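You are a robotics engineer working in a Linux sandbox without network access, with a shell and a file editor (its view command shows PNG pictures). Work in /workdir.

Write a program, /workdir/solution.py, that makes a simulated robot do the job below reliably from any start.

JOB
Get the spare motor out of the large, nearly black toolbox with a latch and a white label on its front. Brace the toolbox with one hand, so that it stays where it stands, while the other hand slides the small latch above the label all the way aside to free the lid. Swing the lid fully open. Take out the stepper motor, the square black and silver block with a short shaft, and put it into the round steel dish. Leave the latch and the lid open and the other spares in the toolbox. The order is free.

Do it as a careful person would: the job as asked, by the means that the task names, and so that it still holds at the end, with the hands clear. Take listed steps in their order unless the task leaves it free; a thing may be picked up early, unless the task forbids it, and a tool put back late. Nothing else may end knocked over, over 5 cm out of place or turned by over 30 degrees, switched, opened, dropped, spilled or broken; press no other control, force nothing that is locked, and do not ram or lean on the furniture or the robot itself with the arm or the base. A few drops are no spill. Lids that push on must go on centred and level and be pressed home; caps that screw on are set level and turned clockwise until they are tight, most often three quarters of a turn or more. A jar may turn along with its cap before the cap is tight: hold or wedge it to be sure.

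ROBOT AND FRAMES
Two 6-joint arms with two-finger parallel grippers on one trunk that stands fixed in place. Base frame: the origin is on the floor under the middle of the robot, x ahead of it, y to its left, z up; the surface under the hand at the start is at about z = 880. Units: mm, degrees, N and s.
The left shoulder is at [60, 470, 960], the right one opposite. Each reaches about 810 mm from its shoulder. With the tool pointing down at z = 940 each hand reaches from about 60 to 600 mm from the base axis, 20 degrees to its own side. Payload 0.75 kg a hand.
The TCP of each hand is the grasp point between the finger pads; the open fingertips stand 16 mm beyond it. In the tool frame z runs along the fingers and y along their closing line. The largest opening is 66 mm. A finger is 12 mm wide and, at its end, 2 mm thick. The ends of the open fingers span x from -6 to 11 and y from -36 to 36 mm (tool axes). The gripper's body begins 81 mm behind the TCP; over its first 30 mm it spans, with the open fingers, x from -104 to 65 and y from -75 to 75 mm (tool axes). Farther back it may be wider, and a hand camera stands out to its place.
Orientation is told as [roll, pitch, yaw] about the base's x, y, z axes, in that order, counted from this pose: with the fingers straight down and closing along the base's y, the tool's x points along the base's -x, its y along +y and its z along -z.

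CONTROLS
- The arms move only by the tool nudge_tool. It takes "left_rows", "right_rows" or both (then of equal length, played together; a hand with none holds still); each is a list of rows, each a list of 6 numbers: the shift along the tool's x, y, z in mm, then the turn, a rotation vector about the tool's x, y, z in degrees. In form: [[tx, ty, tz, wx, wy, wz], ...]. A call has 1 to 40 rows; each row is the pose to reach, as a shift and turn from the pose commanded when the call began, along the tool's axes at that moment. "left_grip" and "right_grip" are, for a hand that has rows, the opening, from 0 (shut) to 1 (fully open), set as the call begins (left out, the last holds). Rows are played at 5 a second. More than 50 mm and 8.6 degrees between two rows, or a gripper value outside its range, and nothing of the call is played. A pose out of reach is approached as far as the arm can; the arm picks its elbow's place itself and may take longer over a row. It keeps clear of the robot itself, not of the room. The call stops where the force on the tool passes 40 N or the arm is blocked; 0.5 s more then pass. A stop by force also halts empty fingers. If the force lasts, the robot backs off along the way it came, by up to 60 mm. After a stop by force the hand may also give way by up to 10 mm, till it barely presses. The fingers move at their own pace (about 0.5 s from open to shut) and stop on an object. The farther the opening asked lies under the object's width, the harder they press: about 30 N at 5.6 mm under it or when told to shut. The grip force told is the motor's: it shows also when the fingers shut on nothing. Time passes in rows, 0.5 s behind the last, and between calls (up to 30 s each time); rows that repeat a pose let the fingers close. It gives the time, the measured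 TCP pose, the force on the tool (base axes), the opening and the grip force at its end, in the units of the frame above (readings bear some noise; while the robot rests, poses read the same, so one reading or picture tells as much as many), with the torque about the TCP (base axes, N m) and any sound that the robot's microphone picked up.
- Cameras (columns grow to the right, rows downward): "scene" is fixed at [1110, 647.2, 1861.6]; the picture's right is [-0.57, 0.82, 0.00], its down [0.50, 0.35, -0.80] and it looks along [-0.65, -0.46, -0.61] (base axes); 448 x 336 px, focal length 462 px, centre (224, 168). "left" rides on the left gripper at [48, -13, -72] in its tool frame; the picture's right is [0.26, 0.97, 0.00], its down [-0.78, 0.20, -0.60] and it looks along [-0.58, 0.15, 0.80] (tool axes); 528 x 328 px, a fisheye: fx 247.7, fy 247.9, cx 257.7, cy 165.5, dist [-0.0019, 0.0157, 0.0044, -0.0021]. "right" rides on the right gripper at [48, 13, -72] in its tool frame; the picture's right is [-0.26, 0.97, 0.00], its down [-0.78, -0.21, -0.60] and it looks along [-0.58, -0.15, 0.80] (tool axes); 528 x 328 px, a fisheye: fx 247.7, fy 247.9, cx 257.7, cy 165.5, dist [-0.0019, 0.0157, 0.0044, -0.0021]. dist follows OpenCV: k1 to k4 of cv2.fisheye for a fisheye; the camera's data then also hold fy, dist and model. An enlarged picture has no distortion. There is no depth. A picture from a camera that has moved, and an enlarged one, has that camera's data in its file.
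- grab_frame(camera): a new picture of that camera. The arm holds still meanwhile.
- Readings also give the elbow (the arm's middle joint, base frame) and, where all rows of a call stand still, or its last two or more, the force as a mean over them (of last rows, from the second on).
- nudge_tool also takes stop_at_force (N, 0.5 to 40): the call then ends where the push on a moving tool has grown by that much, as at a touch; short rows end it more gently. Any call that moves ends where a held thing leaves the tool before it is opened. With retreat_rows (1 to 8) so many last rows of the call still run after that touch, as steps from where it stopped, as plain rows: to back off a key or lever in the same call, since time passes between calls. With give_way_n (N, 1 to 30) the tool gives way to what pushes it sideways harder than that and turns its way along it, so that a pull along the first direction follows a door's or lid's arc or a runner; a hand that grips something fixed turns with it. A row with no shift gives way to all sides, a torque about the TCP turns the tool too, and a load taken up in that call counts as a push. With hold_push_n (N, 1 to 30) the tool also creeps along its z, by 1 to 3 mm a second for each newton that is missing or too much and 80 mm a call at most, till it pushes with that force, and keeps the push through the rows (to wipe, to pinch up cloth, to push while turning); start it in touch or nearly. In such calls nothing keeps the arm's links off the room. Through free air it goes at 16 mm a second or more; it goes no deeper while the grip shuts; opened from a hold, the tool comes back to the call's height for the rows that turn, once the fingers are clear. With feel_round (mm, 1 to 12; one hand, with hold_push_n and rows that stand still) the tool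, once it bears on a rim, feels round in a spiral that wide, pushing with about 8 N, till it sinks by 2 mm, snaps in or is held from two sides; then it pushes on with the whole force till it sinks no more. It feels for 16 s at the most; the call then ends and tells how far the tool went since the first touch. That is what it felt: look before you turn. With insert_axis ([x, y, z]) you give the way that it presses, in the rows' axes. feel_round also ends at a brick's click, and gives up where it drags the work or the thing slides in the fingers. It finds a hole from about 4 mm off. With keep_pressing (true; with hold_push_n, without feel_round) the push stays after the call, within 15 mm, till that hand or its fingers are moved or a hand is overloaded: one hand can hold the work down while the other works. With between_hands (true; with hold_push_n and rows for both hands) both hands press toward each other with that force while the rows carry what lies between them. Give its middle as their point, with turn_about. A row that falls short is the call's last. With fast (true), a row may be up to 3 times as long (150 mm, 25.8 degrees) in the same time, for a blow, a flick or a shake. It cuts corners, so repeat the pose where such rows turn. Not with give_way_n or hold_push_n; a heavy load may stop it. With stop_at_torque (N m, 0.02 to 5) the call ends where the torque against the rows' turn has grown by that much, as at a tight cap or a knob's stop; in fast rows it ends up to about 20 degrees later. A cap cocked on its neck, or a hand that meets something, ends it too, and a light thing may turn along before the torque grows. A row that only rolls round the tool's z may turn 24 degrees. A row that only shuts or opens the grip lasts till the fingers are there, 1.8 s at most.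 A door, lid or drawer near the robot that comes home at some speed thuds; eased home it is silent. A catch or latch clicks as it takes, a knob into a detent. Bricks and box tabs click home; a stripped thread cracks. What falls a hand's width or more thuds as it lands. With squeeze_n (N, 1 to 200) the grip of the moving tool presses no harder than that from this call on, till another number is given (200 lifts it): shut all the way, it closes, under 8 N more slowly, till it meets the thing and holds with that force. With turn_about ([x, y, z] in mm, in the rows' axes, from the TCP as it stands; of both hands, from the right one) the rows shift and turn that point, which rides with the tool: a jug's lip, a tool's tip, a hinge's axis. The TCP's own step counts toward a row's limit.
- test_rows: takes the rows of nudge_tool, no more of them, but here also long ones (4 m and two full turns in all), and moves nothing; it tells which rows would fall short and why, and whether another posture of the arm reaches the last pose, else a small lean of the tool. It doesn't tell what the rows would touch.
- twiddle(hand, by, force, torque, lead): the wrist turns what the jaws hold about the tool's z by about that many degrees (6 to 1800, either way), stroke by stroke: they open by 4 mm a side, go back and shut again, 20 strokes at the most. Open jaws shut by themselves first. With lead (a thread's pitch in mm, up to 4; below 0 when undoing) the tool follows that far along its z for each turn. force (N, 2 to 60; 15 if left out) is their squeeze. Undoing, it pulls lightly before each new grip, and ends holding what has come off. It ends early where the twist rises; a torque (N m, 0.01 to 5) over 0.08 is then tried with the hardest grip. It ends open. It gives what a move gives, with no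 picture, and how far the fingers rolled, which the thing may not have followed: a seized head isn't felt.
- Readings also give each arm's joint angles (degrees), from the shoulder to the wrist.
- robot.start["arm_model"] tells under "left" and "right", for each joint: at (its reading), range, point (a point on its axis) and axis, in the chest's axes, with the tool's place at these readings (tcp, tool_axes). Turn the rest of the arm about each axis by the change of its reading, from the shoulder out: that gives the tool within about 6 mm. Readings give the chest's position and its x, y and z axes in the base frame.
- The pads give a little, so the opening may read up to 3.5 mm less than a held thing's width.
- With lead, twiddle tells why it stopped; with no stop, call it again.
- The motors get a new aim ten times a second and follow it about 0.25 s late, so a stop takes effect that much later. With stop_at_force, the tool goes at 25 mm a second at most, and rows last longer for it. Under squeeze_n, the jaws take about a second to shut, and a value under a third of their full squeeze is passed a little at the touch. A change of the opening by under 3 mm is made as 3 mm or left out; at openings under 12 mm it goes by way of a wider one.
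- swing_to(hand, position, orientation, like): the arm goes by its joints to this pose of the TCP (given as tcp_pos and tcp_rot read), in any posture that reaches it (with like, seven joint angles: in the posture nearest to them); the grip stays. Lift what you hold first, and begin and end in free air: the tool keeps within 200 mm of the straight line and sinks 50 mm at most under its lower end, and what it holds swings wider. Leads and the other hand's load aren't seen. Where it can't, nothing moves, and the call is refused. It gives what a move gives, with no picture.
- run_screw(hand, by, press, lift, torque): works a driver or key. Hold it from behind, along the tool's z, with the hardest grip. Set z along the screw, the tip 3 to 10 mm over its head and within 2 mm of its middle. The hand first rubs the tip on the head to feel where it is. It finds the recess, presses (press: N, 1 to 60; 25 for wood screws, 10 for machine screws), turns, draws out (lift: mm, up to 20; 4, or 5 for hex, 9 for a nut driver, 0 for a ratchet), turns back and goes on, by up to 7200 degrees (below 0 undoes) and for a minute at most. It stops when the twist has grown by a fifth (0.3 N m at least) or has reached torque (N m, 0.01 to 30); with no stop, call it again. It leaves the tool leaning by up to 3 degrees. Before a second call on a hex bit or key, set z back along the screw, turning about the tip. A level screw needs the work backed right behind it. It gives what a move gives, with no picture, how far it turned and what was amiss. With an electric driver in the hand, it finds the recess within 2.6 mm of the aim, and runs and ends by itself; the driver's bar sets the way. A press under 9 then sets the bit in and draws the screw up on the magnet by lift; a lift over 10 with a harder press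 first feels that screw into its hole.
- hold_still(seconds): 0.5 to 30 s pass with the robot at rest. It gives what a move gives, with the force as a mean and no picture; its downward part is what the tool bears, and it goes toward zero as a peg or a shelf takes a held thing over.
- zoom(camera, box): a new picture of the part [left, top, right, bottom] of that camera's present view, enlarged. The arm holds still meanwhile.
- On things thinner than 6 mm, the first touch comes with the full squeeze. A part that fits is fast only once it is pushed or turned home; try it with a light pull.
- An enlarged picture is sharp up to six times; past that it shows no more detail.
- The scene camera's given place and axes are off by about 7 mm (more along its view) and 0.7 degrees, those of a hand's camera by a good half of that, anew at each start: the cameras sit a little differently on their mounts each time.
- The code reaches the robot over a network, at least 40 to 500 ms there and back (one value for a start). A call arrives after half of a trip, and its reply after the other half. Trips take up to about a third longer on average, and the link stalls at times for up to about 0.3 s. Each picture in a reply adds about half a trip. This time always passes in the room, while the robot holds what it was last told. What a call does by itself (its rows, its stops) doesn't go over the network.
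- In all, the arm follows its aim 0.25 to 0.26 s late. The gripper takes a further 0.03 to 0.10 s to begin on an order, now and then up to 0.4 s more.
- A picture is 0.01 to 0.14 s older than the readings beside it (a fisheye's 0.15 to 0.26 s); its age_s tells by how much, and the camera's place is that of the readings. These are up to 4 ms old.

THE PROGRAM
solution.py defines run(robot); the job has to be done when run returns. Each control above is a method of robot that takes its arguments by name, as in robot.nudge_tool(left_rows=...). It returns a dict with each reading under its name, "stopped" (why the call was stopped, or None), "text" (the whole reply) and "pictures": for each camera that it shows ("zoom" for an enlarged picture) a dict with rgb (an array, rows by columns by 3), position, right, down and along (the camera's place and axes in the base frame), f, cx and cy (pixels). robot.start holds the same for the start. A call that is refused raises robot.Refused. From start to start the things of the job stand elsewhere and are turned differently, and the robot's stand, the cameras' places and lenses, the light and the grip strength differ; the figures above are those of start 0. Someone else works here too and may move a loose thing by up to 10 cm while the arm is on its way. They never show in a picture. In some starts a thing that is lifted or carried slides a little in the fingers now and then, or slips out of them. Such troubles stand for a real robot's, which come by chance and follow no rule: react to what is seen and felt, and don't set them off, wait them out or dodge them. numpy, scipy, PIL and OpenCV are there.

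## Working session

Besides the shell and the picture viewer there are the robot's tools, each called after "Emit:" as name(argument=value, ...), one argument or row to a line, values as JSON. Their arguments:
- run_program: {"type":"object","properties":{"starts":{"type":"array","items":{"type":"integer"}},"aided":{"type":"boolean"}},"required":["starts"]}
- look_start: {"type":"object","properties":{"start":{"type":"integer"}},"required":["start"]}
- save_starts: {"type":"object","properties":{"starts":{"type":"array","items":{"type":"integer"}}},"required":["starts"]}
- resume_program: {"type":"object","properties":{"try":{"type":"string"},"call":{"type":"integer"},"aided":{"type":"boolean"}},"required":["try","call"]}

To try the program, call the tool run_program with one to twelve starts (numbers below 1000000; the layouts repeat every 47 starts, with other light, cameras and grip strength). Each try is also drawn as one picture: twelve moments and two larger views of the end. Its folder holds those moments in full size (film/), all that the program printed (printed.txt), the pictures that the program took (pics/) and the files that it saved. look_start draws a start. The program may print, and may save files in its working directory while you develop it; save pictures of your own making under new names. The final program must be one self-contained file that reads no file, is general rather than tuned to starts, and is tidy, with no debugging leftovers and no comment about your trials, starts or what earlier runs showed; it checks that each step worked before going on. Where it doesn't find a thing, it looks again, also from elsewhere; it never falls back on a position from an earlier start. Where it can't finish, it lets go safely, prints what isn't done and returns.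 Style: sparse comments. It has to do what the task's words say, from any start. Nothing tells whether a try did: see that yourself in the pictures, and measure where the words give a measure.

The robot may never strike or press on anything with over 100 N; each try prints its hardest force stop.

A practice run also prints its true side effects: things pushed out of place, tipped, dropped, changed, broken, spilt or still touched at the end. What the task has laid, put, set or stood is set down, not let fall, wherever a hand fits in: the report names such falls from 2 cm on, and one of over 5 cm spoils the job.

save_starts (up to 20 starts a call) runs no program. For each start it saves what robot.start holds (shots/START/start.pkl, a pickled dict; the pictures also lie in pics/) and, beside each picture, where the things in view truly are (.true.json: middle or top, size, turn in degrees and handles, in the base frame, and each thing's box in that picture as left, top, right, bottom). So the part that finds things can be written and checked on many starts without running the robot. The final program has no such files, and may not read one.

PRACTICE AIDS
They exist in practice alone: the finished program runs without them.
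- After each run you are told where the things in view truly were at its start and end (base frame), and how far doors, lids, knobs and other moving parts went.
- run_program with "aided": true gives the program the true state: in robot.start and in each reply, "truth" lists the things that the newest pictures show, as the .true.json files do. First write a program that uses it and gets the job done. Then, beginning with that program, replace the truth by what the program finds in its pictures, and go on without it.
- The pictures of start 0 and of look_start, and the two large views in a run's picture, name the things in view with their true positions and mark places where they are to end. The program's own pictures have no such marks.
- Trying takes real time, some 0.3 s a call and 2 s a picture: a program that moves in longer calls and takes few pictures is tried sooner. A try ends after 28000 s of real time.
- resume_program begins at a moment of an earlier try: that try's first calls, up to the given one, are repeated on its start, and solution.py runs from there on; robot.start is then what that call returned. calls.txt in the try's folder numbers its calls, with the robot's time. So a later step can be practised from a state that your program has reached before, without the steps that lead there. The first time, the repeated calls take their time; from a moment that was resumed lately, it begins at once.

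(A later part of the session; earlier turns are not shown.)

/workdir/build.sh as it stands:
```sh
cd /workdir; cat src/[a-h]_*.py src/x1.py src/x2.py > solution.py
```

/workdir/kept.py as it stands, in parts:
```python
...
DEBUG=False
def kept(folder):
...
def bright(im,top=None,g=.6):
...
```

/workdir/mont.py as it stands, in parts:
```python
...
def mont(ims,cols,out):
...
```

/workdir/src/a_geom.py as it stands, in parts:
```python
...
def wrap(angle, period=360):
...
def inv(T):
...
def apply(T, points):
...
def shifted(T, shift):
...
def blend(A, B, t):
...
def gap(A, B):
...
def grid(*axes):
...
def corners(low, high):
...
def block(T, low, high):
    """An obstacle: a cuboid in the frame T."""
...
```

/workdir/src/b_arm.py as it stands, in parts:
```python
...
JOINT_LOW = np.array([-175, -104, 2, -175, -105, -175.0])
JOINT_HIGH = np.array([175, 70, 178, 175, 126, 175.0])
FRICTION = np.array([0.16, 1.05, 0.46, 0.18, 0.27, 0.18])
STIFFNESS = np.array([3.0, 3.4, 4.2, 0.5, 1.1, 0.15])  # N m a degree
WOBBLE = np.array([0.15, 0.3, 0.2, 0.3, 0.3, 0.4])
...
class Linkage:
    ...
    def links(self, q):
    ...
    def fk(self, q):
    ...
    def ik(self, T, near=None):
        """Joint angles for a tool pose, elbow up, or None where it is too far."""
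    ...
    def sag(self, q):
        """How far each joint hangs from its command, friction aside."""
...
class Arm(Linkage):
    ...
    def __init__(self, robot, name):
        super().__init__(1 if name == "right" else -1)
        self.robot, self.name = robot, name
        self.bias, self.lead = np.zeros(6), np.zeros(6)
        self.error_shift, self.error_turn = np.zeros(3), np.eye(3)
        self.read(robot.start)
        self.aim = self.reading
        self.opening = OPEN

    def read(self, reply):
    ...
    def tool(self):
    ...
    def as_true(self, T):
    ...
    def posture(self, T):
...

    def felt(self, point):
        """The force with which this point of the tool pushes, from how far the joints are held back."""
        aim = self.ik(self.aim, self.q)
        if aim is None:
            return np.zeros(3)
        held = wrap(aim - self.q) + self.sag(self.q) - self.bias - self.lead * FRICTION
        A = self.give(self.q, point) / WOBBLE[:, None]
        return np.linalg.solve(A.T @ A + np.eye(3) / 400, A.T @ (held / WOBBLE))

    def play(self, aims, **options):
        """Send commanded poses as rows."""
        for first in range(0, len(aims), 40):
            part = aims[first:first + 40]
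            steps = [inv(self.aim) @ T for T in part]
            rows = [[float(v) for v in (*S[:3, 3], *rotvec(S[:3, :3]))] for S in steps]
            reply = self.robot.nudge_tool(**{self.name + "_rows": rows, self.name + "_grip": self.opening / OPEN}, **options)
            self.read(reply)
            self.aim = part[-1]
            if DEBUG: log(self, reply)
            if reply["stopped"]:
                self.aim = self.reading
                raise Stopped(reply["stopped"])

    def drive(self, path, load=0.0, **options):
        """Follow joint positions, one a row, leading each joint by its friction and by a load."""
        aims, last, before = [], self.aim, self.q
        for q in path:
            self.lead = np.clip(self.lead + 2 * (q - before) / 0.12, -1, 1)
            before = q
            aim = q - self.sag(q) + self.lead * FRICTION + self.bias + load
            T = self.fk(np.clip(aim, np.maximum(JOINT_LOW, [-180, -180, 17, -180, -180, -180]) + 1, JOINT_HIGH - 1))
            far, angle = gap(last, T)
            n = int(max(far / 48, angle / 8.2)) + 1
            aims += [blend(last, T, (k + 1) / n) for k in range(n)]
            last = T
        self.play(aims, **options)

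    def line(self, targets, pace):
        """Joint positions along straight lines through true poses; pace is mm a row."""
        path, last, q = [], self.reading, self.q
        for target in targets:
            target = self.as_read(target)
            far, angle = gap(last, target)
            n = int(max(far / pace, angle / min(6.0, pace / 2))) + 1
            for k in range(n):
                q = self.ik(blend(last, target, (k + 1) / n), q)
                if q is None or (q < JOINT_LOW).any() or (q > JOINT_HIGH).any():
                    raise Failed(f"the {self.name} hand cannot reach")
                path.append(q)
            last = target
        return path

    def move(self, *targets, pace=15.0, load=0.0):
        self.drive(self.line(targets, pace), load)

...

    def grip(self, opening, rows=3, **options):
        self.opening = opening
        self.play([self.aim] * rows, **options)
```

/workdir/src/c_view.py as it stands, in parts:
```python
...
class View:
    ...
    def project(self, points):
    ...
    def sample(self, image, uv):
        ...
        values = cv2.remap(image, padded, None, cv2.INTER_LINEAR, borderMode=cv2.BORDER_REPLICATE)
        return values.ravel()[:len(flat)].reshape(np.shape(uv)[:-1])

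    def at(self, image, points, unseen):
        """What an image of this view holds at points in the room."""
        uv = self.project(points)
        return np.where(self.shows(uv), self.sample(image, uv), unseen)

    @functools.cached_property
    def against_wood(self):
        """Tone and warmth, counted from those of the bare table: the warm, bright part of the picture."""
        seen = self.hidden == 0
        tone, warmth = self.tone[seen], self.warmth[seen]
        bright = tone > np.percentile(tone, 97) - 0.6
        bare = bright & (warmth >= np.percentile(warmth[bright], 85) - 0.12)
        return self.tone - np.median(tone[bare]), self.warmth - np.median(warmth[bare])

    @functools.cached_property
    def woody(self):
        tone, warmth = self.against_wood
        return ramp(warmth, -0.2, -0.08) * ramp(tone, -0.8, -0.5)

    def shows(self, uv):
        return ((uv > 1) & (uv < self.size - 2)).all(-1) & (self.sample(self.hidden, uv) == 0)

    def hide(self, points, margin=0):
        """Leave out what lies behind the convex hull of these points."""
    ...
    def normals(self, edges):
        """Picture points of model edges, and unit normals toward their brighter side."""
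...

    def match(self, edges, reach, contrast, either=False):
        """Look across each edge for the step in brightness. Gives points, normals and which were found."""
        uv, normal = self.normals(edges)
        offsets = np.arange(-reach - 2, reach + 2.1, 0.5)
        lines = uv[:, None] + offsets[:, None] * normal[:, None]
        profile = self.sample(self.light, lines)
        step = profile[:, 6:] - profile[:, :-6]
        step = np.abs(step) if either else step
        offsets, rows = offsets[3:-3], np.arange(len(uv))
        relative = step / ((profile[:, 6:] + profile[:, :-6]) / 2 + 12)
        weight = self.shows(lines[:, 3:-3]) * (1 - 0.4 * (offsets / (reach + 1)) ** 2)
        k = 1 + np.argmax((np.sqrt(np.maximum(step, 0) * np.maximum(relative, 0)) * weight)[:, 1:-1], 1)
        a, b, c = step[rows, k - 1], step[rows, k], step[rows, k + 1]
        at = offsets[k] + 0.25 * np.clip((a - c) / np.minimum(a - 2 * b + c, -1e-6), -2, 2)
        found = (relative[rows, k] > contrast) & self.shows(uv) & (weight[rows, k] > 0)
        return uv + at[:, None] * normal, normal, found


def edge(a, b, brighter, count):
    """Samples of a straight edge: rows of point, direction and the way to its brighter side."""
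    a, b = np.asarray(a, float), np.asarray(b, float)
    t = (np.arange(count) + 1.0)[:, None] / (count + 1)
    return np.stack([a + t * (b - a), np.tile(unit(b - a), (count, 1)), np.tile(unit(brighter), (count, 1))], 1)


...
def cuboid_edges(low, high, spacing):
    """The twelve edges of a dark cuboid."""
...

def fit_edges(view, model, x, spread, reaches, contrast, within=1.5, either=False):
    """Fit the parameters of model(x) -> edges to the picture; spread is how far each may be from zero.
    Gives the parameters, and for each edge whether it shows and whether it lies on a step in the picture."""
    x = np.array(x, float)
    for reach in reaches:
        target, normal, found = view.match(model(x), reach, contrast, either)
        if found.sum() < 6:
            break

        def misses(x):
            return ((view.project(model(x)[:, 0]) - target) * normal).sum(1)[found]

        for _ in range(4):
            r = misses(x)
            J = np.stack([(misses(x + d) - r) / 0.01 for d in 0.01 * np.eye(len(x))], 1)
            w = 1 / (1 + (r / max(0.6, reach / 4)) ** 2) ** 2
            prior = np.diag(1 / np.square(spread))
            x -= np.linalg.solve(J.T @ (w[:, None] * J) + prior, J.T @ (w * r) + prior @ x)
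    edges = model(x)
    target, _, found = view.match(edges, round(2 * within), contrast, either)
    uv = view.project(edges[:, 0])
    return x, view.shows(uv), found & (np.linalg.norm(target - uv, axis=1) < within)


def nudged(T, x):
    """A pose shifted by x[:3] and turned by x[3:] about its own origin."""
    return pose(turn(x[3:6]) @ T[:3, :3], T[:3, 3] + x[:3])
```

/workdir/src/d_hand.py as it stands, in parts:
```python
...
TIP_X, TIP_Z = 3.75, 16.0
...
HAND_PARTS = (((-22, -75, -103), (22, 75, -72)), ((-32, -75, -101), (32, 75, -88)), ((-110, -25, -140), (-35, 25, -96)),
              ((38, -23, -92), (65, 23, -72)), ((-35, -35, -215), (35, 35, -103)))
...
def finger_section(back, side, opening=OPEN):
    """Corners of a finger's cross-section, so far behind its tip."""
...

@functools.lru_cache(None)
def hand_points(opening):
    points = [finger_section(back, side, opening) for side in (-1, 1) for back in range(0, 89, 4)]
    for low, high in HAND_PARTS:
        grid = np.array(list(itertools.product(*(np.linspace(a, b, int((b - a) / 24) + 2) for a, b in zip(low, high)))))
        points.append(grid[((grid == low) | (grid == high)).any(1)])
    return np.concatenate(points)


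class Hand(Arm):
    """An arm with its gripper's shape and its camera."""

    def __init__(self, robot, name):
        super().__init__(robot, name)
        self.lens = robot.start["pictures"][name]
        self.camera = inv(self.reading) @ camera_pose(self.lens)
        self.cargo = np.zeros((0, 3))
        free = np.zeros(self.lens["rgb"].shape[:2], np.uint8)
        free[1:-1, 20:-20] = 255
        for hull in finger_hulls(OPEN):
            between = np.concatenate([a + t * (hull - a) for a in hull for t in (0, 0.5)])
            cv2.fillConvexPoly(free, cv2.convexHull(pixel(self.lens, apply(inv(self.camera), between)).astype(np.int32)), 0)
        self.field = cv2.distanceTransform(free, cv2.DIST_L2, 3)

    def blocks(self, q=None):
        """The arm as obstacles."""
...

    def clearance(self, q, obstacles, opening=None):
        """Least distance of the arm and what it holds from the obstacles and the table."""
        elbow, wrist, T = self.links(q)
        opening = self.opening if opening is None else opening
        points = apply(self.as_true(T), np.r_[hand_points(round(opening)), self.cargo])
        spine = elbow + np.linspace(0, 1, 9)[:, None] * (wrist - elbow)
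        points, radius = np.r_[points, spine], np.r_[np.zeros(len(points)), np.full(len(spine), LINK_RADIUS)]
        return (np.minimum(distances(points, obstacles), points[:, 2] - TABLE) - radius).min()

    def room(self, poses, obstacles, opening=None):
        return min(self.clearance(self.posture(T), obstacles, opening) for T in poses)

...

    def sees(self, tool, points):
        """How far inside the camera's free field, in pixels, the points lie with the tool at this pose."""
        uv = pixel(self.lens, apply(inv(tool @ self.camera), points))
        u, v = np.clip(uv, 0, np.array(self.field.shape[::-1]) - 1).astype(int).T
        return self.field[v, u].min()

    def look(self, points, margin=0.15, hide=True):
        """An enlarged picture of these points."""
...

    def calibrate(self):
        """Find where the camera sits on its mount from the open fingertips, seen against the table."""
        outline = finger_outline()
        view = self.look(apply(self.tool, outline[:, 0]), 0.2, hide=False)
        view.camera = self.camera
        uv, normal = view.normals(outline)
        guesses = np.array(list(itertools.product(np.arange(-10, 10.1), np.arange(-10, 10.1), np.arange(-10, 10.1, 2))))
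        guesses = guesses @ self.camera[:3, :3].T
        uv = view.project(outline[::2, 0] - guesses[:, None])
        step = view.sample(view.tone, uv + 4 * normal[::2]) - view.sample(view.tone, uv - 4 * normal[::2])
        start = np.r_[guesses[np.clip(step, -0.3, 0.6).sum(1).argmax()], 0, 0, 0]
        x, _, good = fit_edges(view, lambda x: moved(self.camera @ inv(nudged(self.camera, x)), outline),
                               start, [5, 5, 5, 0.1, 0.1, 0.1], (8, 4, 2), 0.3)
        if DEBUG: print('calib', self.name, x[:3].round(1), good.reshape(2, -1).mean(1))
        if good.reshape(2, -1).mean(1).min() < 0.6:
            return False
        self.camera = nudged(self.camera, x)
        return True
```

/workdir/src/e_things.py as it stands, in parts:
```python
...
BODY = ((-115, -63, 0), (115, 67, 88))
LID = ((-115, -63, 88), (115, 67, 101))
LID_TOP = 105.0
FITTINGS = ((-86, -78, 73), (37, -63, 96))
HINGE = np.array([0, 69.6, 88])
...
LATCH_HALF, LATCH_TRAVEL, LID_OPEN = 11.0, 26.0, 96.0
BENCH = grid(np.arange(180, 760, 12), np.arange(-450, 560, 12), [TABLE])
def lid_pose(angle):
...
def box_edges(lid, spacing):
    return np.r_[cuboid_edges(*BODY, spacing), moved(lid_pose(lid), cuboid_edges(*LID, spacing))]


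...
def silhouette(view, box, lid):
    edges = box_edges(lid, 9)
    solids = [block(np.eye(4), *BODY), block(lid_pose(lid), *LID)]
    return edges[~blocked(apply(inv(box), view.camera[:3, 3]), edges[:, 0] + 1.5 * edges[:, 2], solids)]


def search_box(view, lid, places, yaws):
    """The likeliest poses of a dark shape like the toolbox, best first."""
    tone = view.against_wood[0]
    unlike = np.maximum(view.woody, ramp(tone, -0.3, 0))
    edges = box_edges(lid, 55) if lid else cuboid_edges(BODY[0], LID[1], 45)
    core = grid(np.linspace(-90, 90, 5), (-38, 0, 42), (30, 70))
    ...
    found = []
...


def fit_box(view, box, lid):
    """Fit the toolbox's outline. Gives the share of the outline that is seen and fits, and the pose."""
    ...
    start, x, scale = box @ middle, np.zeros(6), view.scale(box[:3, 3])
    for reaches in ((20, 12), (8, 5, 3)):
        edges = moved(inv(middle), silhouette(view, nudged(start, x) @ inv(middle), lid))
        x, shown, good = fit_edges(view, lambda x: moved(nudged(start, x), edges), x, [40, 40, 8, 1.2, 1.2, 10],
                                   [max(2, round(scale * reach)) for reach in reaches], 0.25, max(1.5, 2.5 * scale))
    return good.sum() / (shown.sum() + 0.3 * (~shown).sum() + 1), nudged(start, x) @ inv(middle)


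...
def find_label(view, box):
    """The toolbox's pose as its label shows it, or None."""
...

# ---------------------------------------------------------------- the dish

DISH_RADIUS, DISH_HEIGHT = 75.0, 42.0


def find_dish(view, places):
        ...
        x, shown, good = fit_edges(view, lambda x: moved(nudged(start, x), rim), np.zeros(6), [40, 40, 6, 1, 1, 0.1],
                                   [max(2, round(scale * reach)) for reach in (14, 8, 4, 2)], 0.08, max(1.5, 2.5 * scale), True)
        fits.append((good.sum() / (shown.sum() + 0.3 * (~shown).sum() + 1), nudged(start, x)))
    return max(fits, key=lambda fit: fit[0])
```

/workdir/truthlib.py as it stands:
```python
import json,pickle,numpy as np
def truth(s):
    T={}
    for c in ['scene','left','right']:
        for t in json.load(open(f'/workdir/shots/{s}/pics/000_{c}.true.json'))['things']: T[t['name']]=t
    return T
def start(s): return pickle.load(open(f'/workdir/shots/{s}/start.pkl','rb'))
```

View /workdir/v/a.png

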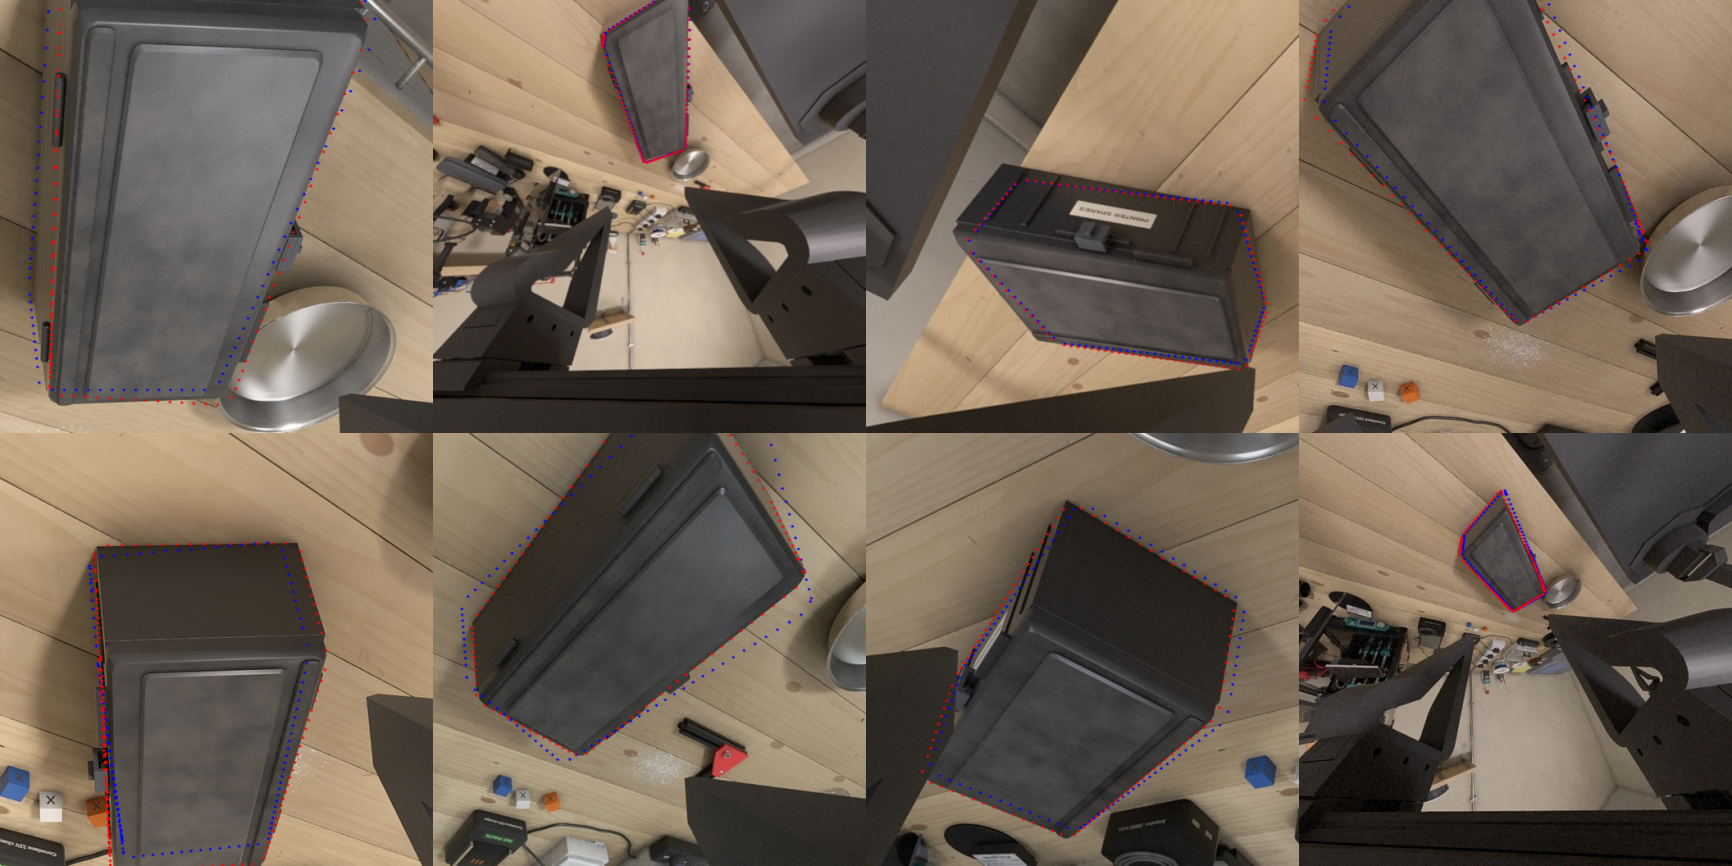

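```bash
cd /workdir; python3 - <<'E'
p='src/c_view.py';s=open(p).read()
a=s.index("    def match(self");b=s.index("def edge(a, b")
s=s[:a]+'''    def match(self, edges, reach, contrast, cue):
        """Look across each edge for a step up in the image named by cue; "relief" takes a step either way.
        Gives points, normals and which were found."""
        uv, normal = self.normals(edges)
        offsets = np.arange(-reach - 2, reach + 2.1, 0.5)
        lines = uv[:, None] + offsets[:, None] * normal[:, None]
        profile = self.sample(self.glow if cue == "glow" else self.light, lines)
        step = profile[:, 6:] - profile[:, :-6]
        step = np.abs(step) if cue == "relief" else step
        offsets, rows = offsets[3:-3], np.arange(len(uv))
        relative = step / ((profile[:, 6:] + profile[:, :-6]) / 2 + 12)
        weight = self.shows(lines[:, 3:-3]) * (1 - 0.4 * (offsets / (reach + 1)) ** 2)
        k = 1 + np.argmax((np.sqrt(np.maximum(step, 0) * np.maximum(relative, 0)) * weight)[:, 1:-1], 1)
        a, b, c = step[rows, k - 1], step[rows, k], step[rows, k + 1]
        at = offsets[k] + 0.25 * np.clip((a - c) / np.minimum(a - 2 * b + c, -1e-6), -2, 2)
        found = (relative[rows, k] > contrast) & self.shows(uv) & (weight[rows, k] > 0)
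        return uv + at[:, None] * normal, normal, found


'''+s[b:]
s=s.replace('''    def shows(self''','''    @functools.cached_property
    def glow(self):
        """Brightness, with what is greyer than wood toned down."""
        return self.light * np.exp(np.clip(self.against_wood[1], -0.4, 0))

    def shows(self''')
a=s.index("def fit_edges");b=s.index("def nudged")
s=s[:a]+'''def fit_edges(view, model, x, spread, reaches, contrast, within=1.5, cue="light"):
    """Fit the parameters of model(x) -> edges to the picture; spread is how far each may be from zero.
    Gives the parameters, and for each edge whether it shows and whether it lies on a step in the picture."""
    x, prior = np.array(x, float), np.diag(1 / np.square(spread))
    for reach in reaches:
        target, normal, found = view.match(model(x), max(2, round(reach)), contrast, cue)
        if found.sum() < 6:
            break

        def misses(x):
            return ((view.project(model(x)[:, 0]) - target) * normal).sum(1)[found]

        for leeway in (0.9, 0.6, 0.4, 0.3):
            r = misses(x)
            J = np.stack([(misses(x + d) - r) / 0.01 for d in 0.01 * np.eye(len(x))], 1)
            w = 1 / (1 + (r / max(0.6, leeway * reach)) ** 2) ** 2 / max(1, reach / 3) ** 2
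            x -= np.linalg.solve(J.T @ (w[:, None] * J) + prior, J.T @ (w * r) + prior @ x)
    edges = model(x)
    target, _, found = view.match(edges, round(2 * within), contrast, cue)
    uv = view.project(edges[:, 0])
    return x, view.shows(uv), found & (np.linalg.norm(target - uv, axis=1) < within)


def share(shown, good):
    return good.sum() / (shown.sum() + 0.3 * (~shown).sum() + 1)


'''+s[b:]
open(p,'w').write(s)
p='src/e_things.py';s=open(p).read()
s=s.replace('''LID = ((-115, -63, 88), (115, 67, 101))
LID_TOP = 105.0
''','''LID = ((-115, -63, 88), (115, 67, 105))
LID_OUTLINE = ((-115, -63, 88), (115, 67, 98))
''').replace("cuboid_edges(*LID, spacing)","cuboid_edges(*LID_OUTLINE, spacing)").replace("block(lid_pose(lid), *LID)]","block(lid_pose(lid), *LID_OUTLINE)]").replace("cuboid_edges(BODY[0], LID[1], 45)","cuboid_edges(BODY[0], LID_OUTLINE[1], 45)")
s=s.replace('''    for reaches in ((20, 12), (8, 5, 3)):''','''    for reaches in ((28, 20), (14, 9), (6, 4)):''')
s=s.replace('''[40, 40, 8, 1.2, 1.2, 10],
                                   [max(2, round(scale * reach)) for reach in reaches], 0.25, max(1.5, 2.5 * scale))
    return good.sum() / (shown.sum() + 0.3 * (~shown).sum() + 1), nudged''','''[40, 40, 20, 1.2, 1.2, 10],
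                                   scale * np.array(reaches), 0.18, max(1.5, 3 * scale), "glow")
    return share(shown, good), nudged''')
s=s.replace('''[max(2, round(scale * reach)) for reach in (14, 8, 4, 2)], 0.08, max(1.5, 2.5 * scale), True)
        fits.append((good.sum() / (shown.sum() + 0.3 * (~shown).sum() + 1), nudged''','''scale * np.array([14, 8, 4, 2]), 0.08, max(1.5, 2.5 * scale), "relief")
        fits.append((share(shown, good), nudged''')
open(p,'w').write(s)
E
sh build.sh
cat > t3.py <<'E'
exec(open('kept.py').read())
from truthlib import *
V=[]
for s in (21,42,19,15,46,38):
    K=kept(f'runs/014_start{s}')
    for k in K[2:7]:
        if k['hand']!='scene' and k['stage'] in('survey','close'): v=k['view'];V.append((v,search_box(v,0,BENCH,list(range(0,180,8)))))
for top in(94,96,98,100):
  for ov in(0,1.5):
    LID_OUTLINE=((-115-ov,-63-ov,88),(115+ov,67+ov,top))
    q=np.array([max(fit_box(v,b,0)[0] for b in bs) for v,bs in V]);print(top,ov,q.mean().round(3),(q*100).astype(int))
E
python3 t3.py
```

```text
94 0 0.81 [86 94 89 85 66 98 66 73 61 93 60 79 83 89 64 79 94 84 86 77 83 85 76 83]
94 1.5 0.806 [89 94 76 83 66 99 58 72 63 93 57 85 77 90 66 86 93 84 83 78 81 84 75 88]
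96 0 0.837 [91 95 91 82 66 98 65 99 56 94 57 87 82 91 63 87 94 84 93 79 89 85 77 93]
96 1.5 0.825 [88 94 81 83 65 97 61 91 61 92 55 89 80 90 68 87 93 85 85 81 83 88 76 93]
98 0 0.841 [91 95 88 85 66 98 67 99 52 94 56 92 81 91 65 87 95 86 95 80 89 87 77 94]
98 1.5 0.833 [89 95 85 84 65 98 65 91 63 92 55 91 80 90 64 87 94 85 92 81 82 90 76 95]
100 0 0.842 [91 96 83 86 66 98 61 99 53 94 56 92 83 92 65 88 94 85 96 81 89 91 77 95]
100 1.5 0.838 [90 95 88 84 66 98 67 91 64 92 55 91 80 90 62 86 93 84 93 82 84 92 78 94]
```

```bash
cd /workdir; cat > t1.py <<'E'
exec(open('kept.py').read())
ims=[]
for s in (19,42,15,21,46,38):
    K=kept(f'runs/014_start{s}')
    for k in [k for k in K if k['stage']=='latch'][1:2]+[k for k in K if k['stage']=='latched'][:1]:
        v=k['view'];b=find_label(v,k['box'])
        if b is None: continue
        xs,zs=np.meshgrid(np.arange(-30,55,.2),np.arange(108,62,-.2))
        uv=v.project(apply(b,np.dstack([xs,0*xs-73.5,zs]))).astype(np.float32)
        im=cv2.remap(v.rgb,uv,None,cv2.INTER_LINEAR);im=bright(im,np.percentile(im,60)*2.2,.8)
        x=k['T']['spares case latch']['now']
        cv2.rectangle(im,(int((x-11+30)*5),(108-96)*5),(int((x+11+30)*5),(108-73)*5),(255,0,0),1);ims.append(im)
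mont(ims,4,'v/a.png')
E
python3 t1.py
```

```text
(no output)
```

View /workdir/v/a.png

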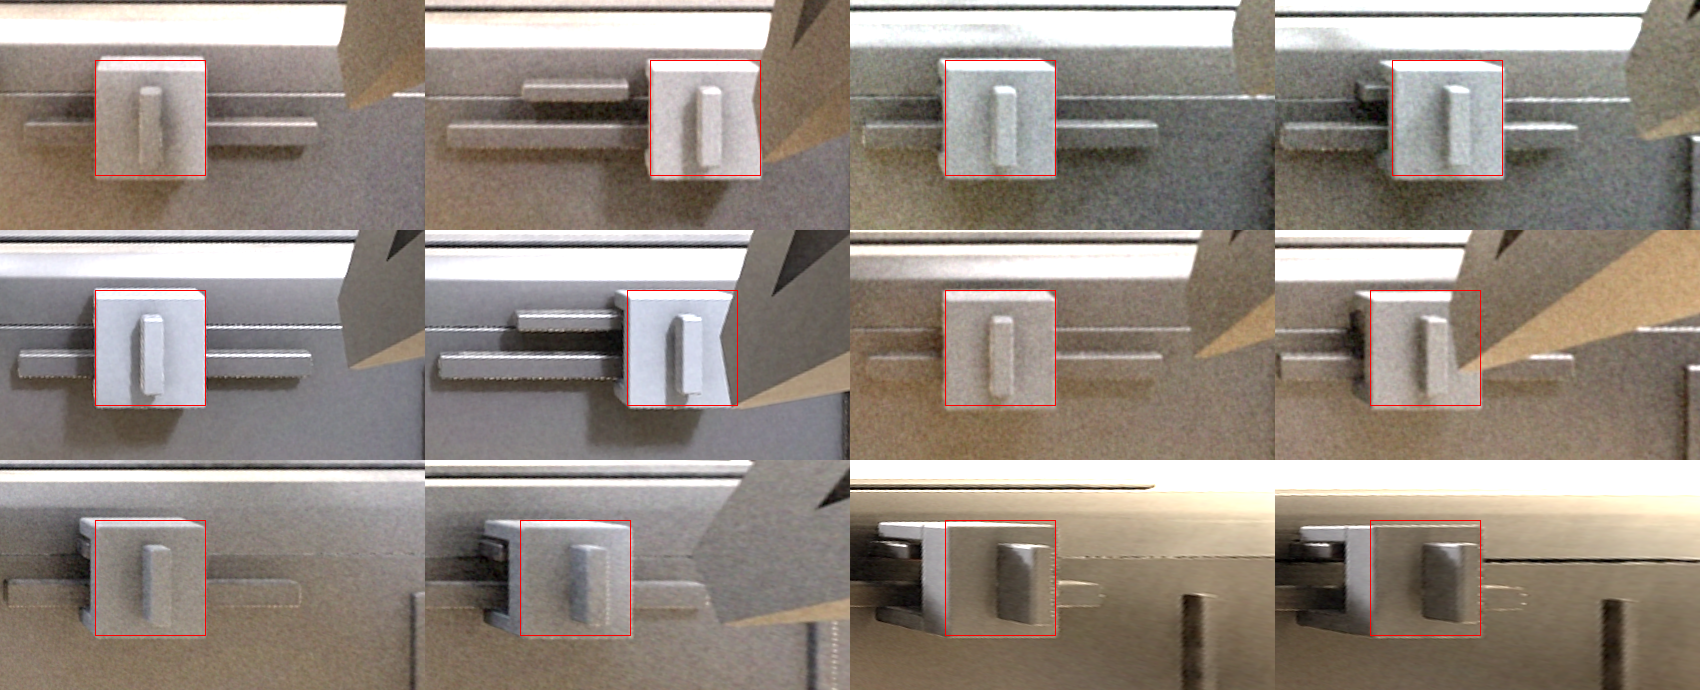

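```bash
cd /workdir; python3 - <<'E'
p='src/e_things.py';s=open(p).read()
s=s.replace('''

# ---------------------------------------------------------------- the dish
''','''

def latch_offset(view, box):
    """How far the latch stands aside, from the upright edges of its plate and its thumb ridge."""
    offsets = np.arange(-2, LATCH_TRAVEL + 3, 0.25)

    def tones(xs, y, zs):
        return view.at(view.tone, apply(box, offsets[:, None, None] * X + grid(xs, [y], zs)), np.nan)

    aside = 2.5 / np.linalg.norm(np.diff(view.project(apply(box, [(12, -74, 85), (13, -74, 85)])), axis=0))
    face = np.nan_to_num(tones(np.arange(-9, 10), -73.5, np.arange(75, 95)), nan=view.tone.min()).mean(1)
    score = 0.5 * np.clip(face - np.median(face), -0.4, 0.4)
    for x, y, low, high in ((-11, -73.5, 74, 94), (11, -73.5, 74, 94), (-11, -69.5, 78, 91), (-2.2, -78.5, 76, 90), (2.2, -78.5, 76, 90)):
        step = tones([x + aside], y, np.arange(low, high)) - tones([x - aside], y, np.arange(low, high))
        score += np.minimum(np.abs(np.nan_to_num(step).mean(1)), 0.3) ** 0.7
    return offsets[score.argmax()]


# ---------------------------------------------------------------- the dish
''')
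open(p,'w').write(s)

p='src/b_arm.py';s=open(p).read()
s=s.replace("STIFFNESS = np.array([3.0,","STIFFNESS = np.array([3.6,")
s=s.replace("self.bias, self.lead = np.zeros(6), np.zeros(6)","self.bias, self.friction, self.lead = np.zeros(6), FRICTION.copy(), np.zeros(6)")
a=s.index("    def felt(self");b=s.index("    def play(self")
s=s[:a]+'''    def felt(self, point, direction):
        """How hard this point of the tool pushes along a direction, from how far the joints are held back."""
        held = wrap(self.ik(self.aim, self.q) - self.q) + self.sag(self.q) - self.bias - self.lead * self.friction
        give = self.give(self.q, point) @ direction / WOBBLE
        return give @ (held / WOBBLE) / (give @ give)

'''+s[b:]
a=s.index("    def drive(self");b=s.index("    def line(self")
s=s[:a]+'''    def drive(self, path, load=None, **options):
        """Follow joint positions, one a row, leading each joint by its friction.
        In touch with something, a load is given; in free air, the miss at the end corrects the model."""
        aims, last, first = [], self.aim, self.q
        for before, q in zip([first, *path], path):
            self.lead = np.clip(self.lead + (q - before) / 0.06, -1, 1)
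            aim = q - self.sag(q) + self.lead * self.friction + self.bias + (0 if load is None else load)
            T = self.fk(np.clip(aim, np.maximum(JOINT_LOW, [-180, -180, 17, -180, -180, -180]) + 1, JOINT_HIGH - 1))
            far, angle = gap(last, T)
            n = int(max(far / 48, angle / 8.2)) + 1
            aims += [blend(last, T, (k + 1) / n) for k in range(n)]
            last = T
        self.play(aims, **options)
        if load is None:
            miss = np.clip(path[-1] - self.q, -1, 1)
            telling = (np.abs(self.lead) == 1) & ((miss * self.lead > 0) | ((self.q - first) * self.lead > 0.1))
            self.bias = np.clip(self.bias + 0.5 * miss * telling, -2, 2)
            self.friction = np.clip(self.friction + 0.2 * miss * telling * self.lead, 0.5 * FRICTION, 1.5 * FRICTION)

'''+s[b:]
a=s.index("    def move(self");b=s.index("    def grip(self")
s=s[:a]+'''    def move(self, *targets, pace=15.0, load=None):
        self.drive(self.line(targets, pace), load)

    def settle(self, target, within=1.5, pace=15.0):
        """Move through free air, and correct until the reading is on the target."""
        for _ in range(4):
            self.move(target, pace=pace)
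            if DEBUG: print('   settle', (self.tool - target)[:3, 3].round(1))
            if gap(self.tool, target)[0] < within:
                break

    def touch_down(self, target, spare):
        """Sink in short steps, from above the target to at most so far below it, until something bears the tool."""
        self.move(shifted(target, 24 * Z))
        self.move(shifted(target, 12 * Z), pace=6)
        heights = [self.tool[2, 3]]
        for rise in np.arange(8, -spare - 8, -4):
            self.move(shifted(target, rise * Z), pace=5, load=0)
            heights.append(self.tool[2, 3])
            if DEBUG: print('   touch', rise, (self.tool - target)[:3, 3].round(1))
            if len(heights) > 2 and heights[-3] - heights[-1] < 3 and heights[-1] - target[2, 3] - rise > 5:
                return True
        return False

'''+s[b:]
open(p,'w').write(s)

p='src/d_hand.py';s=open(p).read()
a=s.index("@functools.lru_cache");b=s.index("class Hand(Arm)")
s=s[:a]+'''@functools.lru_cache(None)
def hand_points(opening):
    points = [finger_section(back, side, opening) for side in (-1, 1) for back in range(0, 89, 4)]
    for low, high in HAND_PARTS:
        lattice = grid(*(np.linspace(a, b, int((b - a) / 18) + 2) for a, b in zip(low, high)))
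        points.append(lattice[((lattice == low) | (lattice == high)).any(1)])
    return np.concatenate(points)


'''+s[b:]
s=s.replace('''    def clearance(self, q, obstacles, opening=None):
        """Least distance of the arm and what it holds from the obstacles and the table."""
        elbow, wrist, T = self.links(q)
        opening = self.opening if opening is None else opening
        points = apply(self.as_true(T), np.r_[hand_points(round(opening)), self.cargo])
''','''    def clearance(self, q, obstacles, opening=None, behind=None):
        """Least distance from the obstacles and the table of the arm and its cargo, or of what lies behind the tips."""
        elbow, wrist, T = self.links(q)
        points = np.r_[hand_points(round(self.opening if opening is None else opening)), self.cargo]
        points = apply(self.as_true(T), points if behind is None else points[points[:, 2] < TIP_Z - behind])
''')
s=s.replace('''    def room(self, poses, obstacles, opening=None):
        return min(self.clearance(self.posture(T), obstacles, opening) for T in poses)''','''    def room(self, poses, obstacles, opening=None, behind=None):
        return min(self.clearance(self.posture(T), obstacles, opening, behind) for T in poses)''')
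s=s.replace('''        guesses = np.array(list(itertools.product(np.arange(-10, 10.1), np.arange(-10, 10.1), np.arange(-10, 10.1, 2))))
        guesses = guesses @ self.camera[:3, :3].T
''','''        guesses = grid(range(-10, 11), range(-10, 11), range(-10, 11, 2)) @ self.camera[:3, :3].T
''')
s=s.replace('''        if good.reshape(2, -1).mean(1).min() < 0.6:
            return False
        self.camera = nudged(self.camera, x)
        return True''','''        if good.reshape(2, -1).mean(1).min() > 0.85:
            self.camera, self.calibrated = nudged(self.camera, x), True''')
s=s.replace("        self.cargo = np.zeros((0, 3))\n","        self.calibrated, self.cargo = False, np.zeros((0, 3))\n")
s=s.replace('''    def sees(self''','''    def hide_from(self, view):
        for frame, half in self.blocks():
            points = apply(inv(frame), corners(-half, half))
            if (apply(inv(view.camera), points)[:, 2] > 20).all():
                view.hide(points)

    def sees(self''')
s=s.replace('''    def calibrate(self):''','''    def look_around(self):
        return self.look(apply(self.tool @ self.camera, [[-200, -70, 100], [200, 70, 100]]), 0)

    def calibrate(self):''')
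open(p,'w').write(s)
E
sh build.sh
cat > t3.py <<'E'
exec(open('kept.py').read())
import sys
for f in sorted(glob.glob('runs/%s_*'%sys.argv[1])):
    o=[]
    for k in kept(f):
        if k['stage'] in('latch','latched') and k['hand']!='scene' and 'spares case latch' in k['T']:
            v=k['view'];b=find_label(v,k['box'])
            if b is not None: o.append('%.1f/%.1f'%(latch_offset(v,b),k['T']['spares case latch']['now']))
    print(f,o)
E
python3 t3.py 014
```

```text
runs/014_start15 ['-0.5/0.0', '-0.5/0.0', '-0.5/0.0', '17.5/21.4']
runs/014_start19 ['-0.2/0.0', '0.0/0.0', '0.0/0.0', '25.8/26.0']
runs/014_start21 ['0.0/0.0', '0.0/0.0', '0.0/0.0', '0.0/0.1']
runs/014_start38 ['0.0/0.0', '25.5/0.0', '0.5/0.0', '24.2/0.0']
runs/014_start42 ['-0.2/0.0', '-0.2/0.0', '0.2/0.0', '4.5/4.4']
runs/014_start46 ['-0.5/0.0', '-0.2/0.0', '-0.2/0.0', '0.2/0.1']
```

```bash
cd /workdir; cat > t1.py <<'E'
exec(open('kept.py').read())
import matplotlib;matplotlib.use('Agg');import matplotlib.pyplot as plt
f,A=plt.subplots(2,4,figsize=(17,6))
for (s,i),ax in zip(((38,1),(46,1),(15,3),(42,3)),A.T):
    k=[k for k in kept(f'runs/014_start{s}') if k['stage'] in('latch','latched')][i];view=k['view'];box=find_label(view,k['box'])
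    xs=np.arange(-25,50,.25)
    for (y,zs,n) in((-73.5,np.arange(74,77.),'low'),(-73.5,np.arange(78,90.),'mid'),(-73.5,np.arange(91,94.),'hi'),(-71.5,[96.],'top')):
        P=apply(box,xs[:,None,None]*X+grid([0],[y],zs))
        ax[0].plot(xs,view.at(view.tone,P,np.nan).mean(1),label=n);ax[1].plot(xs,view.at(view.warmth,P,np.nan).mean(1))
    ax[0].set_title('%d %.1f'%(s,k['T']['spares case latch']['now']))
A[0,0].legend();plt.tight_layout();plt.savefig('v/a.png',dpi=90)
E
python3 t1.py
```

```text
Traceback (most recent call last):
  File "/workdir/t1.py", line 2, in <module>
    import matplotlib;matplotlib.use('Agg');import matplotlib.pyplot as plt
    ^^^^^^^^^^^^^^^^^
ModuleNotFoundError: No module named 'matplotlib'
```

View /workdir/v/a.png

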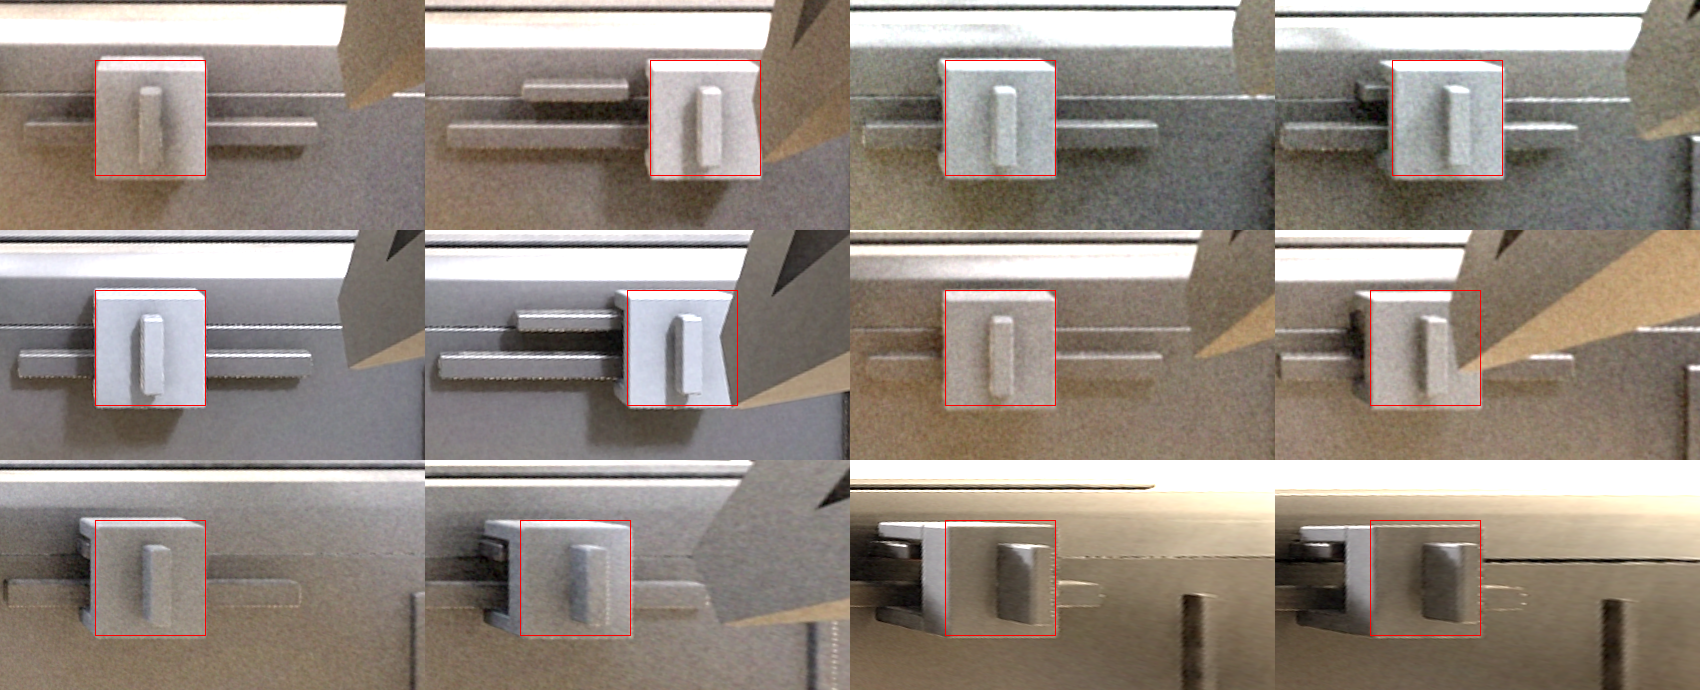

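```bash
cd /workdir; python3 - <<'E'
p='src/e_things.py';s=open(p).read()
a=s.index("def latch_offset");b=s.index("# ---------------------------------------------------------------- the dish")
s=s[:a]+'''def latch_scores(view, box, offsets):
    def at(image, points):
        return view.at(image, apply(box, offsets[:, None, None] * X + points), np.nan)

    score = 0
    for x, y, low, high in ((-11, -73.5, 74, 94), (11, -73.5, 74, 94), (-11, -69.5, 78, 91), (-2.2, -73.5, 76, 90), (-2.2, -78.5, 76, 90),
                            (2.2, -78.5, 76, 90)):
        line = grid([x], [y], np.arange(low, high))
        aside = 1.5 * X / np.linalg.norm(np.diff(view.project(apply(box, [line[0], line[0] + X])), axis=0))
        score += np.minimum(np.abs(np.nan_to_num(at(view.tone, line + aside) - at(view.tone, line - aside)).mean(1)), 0.2)
    for z in (73, 94.5):
        line = grid(np.arange(-10, 11), [-73.5], [z])
        score += np.minimum(np.abs(np.nan_to_num(at(view.tone, line + 1.5 * Z) - at(view.tone, line - 1.5 * Z))), 0.25).mean(1)
    face = at(view.tone / 2 - 2 * view.warmth, np.r_[grid(np.arange(-10, 11), [-73.5], np.arange(75, 96, 2)), grid([-11], [-72, -71], np.arange(75, 95))])
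    return score + np.nan_to_num(np.clip(face - np.nanmedian(face), -0.3, 0.3)).mean(1)


def latch_offset(view, box):
    """How far the latch stands aside, from the edges of its paler, bluer plate and of its thumb ridge."""
    offsets = np.arange(-2, LATCH_TRAVEL + 3, 0.25)
    return offsets[latch_scores(view, box, offsets).argmax()]


'''+s[b:]
open(p,'w').write(s)
E
sh build.sh
cat > t3.py <<'E'
exec(open('kept.py').read())
import sys
for f in sorted(glob.glob('runs/%s_*'%sys.argv[1])):
    o=[]
    for k in kept(f):
        if k['stage'] in('latch','latched') and k['hand']!='scene' and 'spares case latch' in k['T']:
            v=k['view'];b=find_label(v,k['box']);t=k['T']['spares case latch']['now']
            if b is None: continue
            x=np.arange(-2,29,.25);sc=latch_scores(v,b,x)
            o.append('%.1f/%.1f(%.2f)'%(latch_offset(v,b),t,sc[abs(x-t)<1.5].max()-sc[abs(x-t)>3].max()))
    print(f[5:],*o)
E
python3 t3.py 014
```

```text
014_start15 0.0/0.0(0.55) 0.0/0.0(0.60) 0.0/0.0(0.58) 21.2/21.4(0.06)
014_start19 -0.2/0.0(0.70) 0.0/0.0(0.54) 0.0/0.0(0.49) 26.2/26.0(0.32)
014_start21 0.2/0.0(0.72) -0.2/0.0(0.84) 0.0/0.0(0.74) 0.2/0.1(0.55)
014_start38 0.5/0.0(0.61) 1.0/0.0(0.33) 1.0/0.0(0.34) 1.0/0.0(0.15)
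014_start42 -0.5/0.0(0.59) 0.0/0.0(0.63) 0.0/0.0(0.66) 4.5/4.4(0.58)
014_start46 -0.2/0.0(0.73) 0.0/0.0(0.47) 0.0/0.0(0.52) 0.0/0.1(0.22)
```

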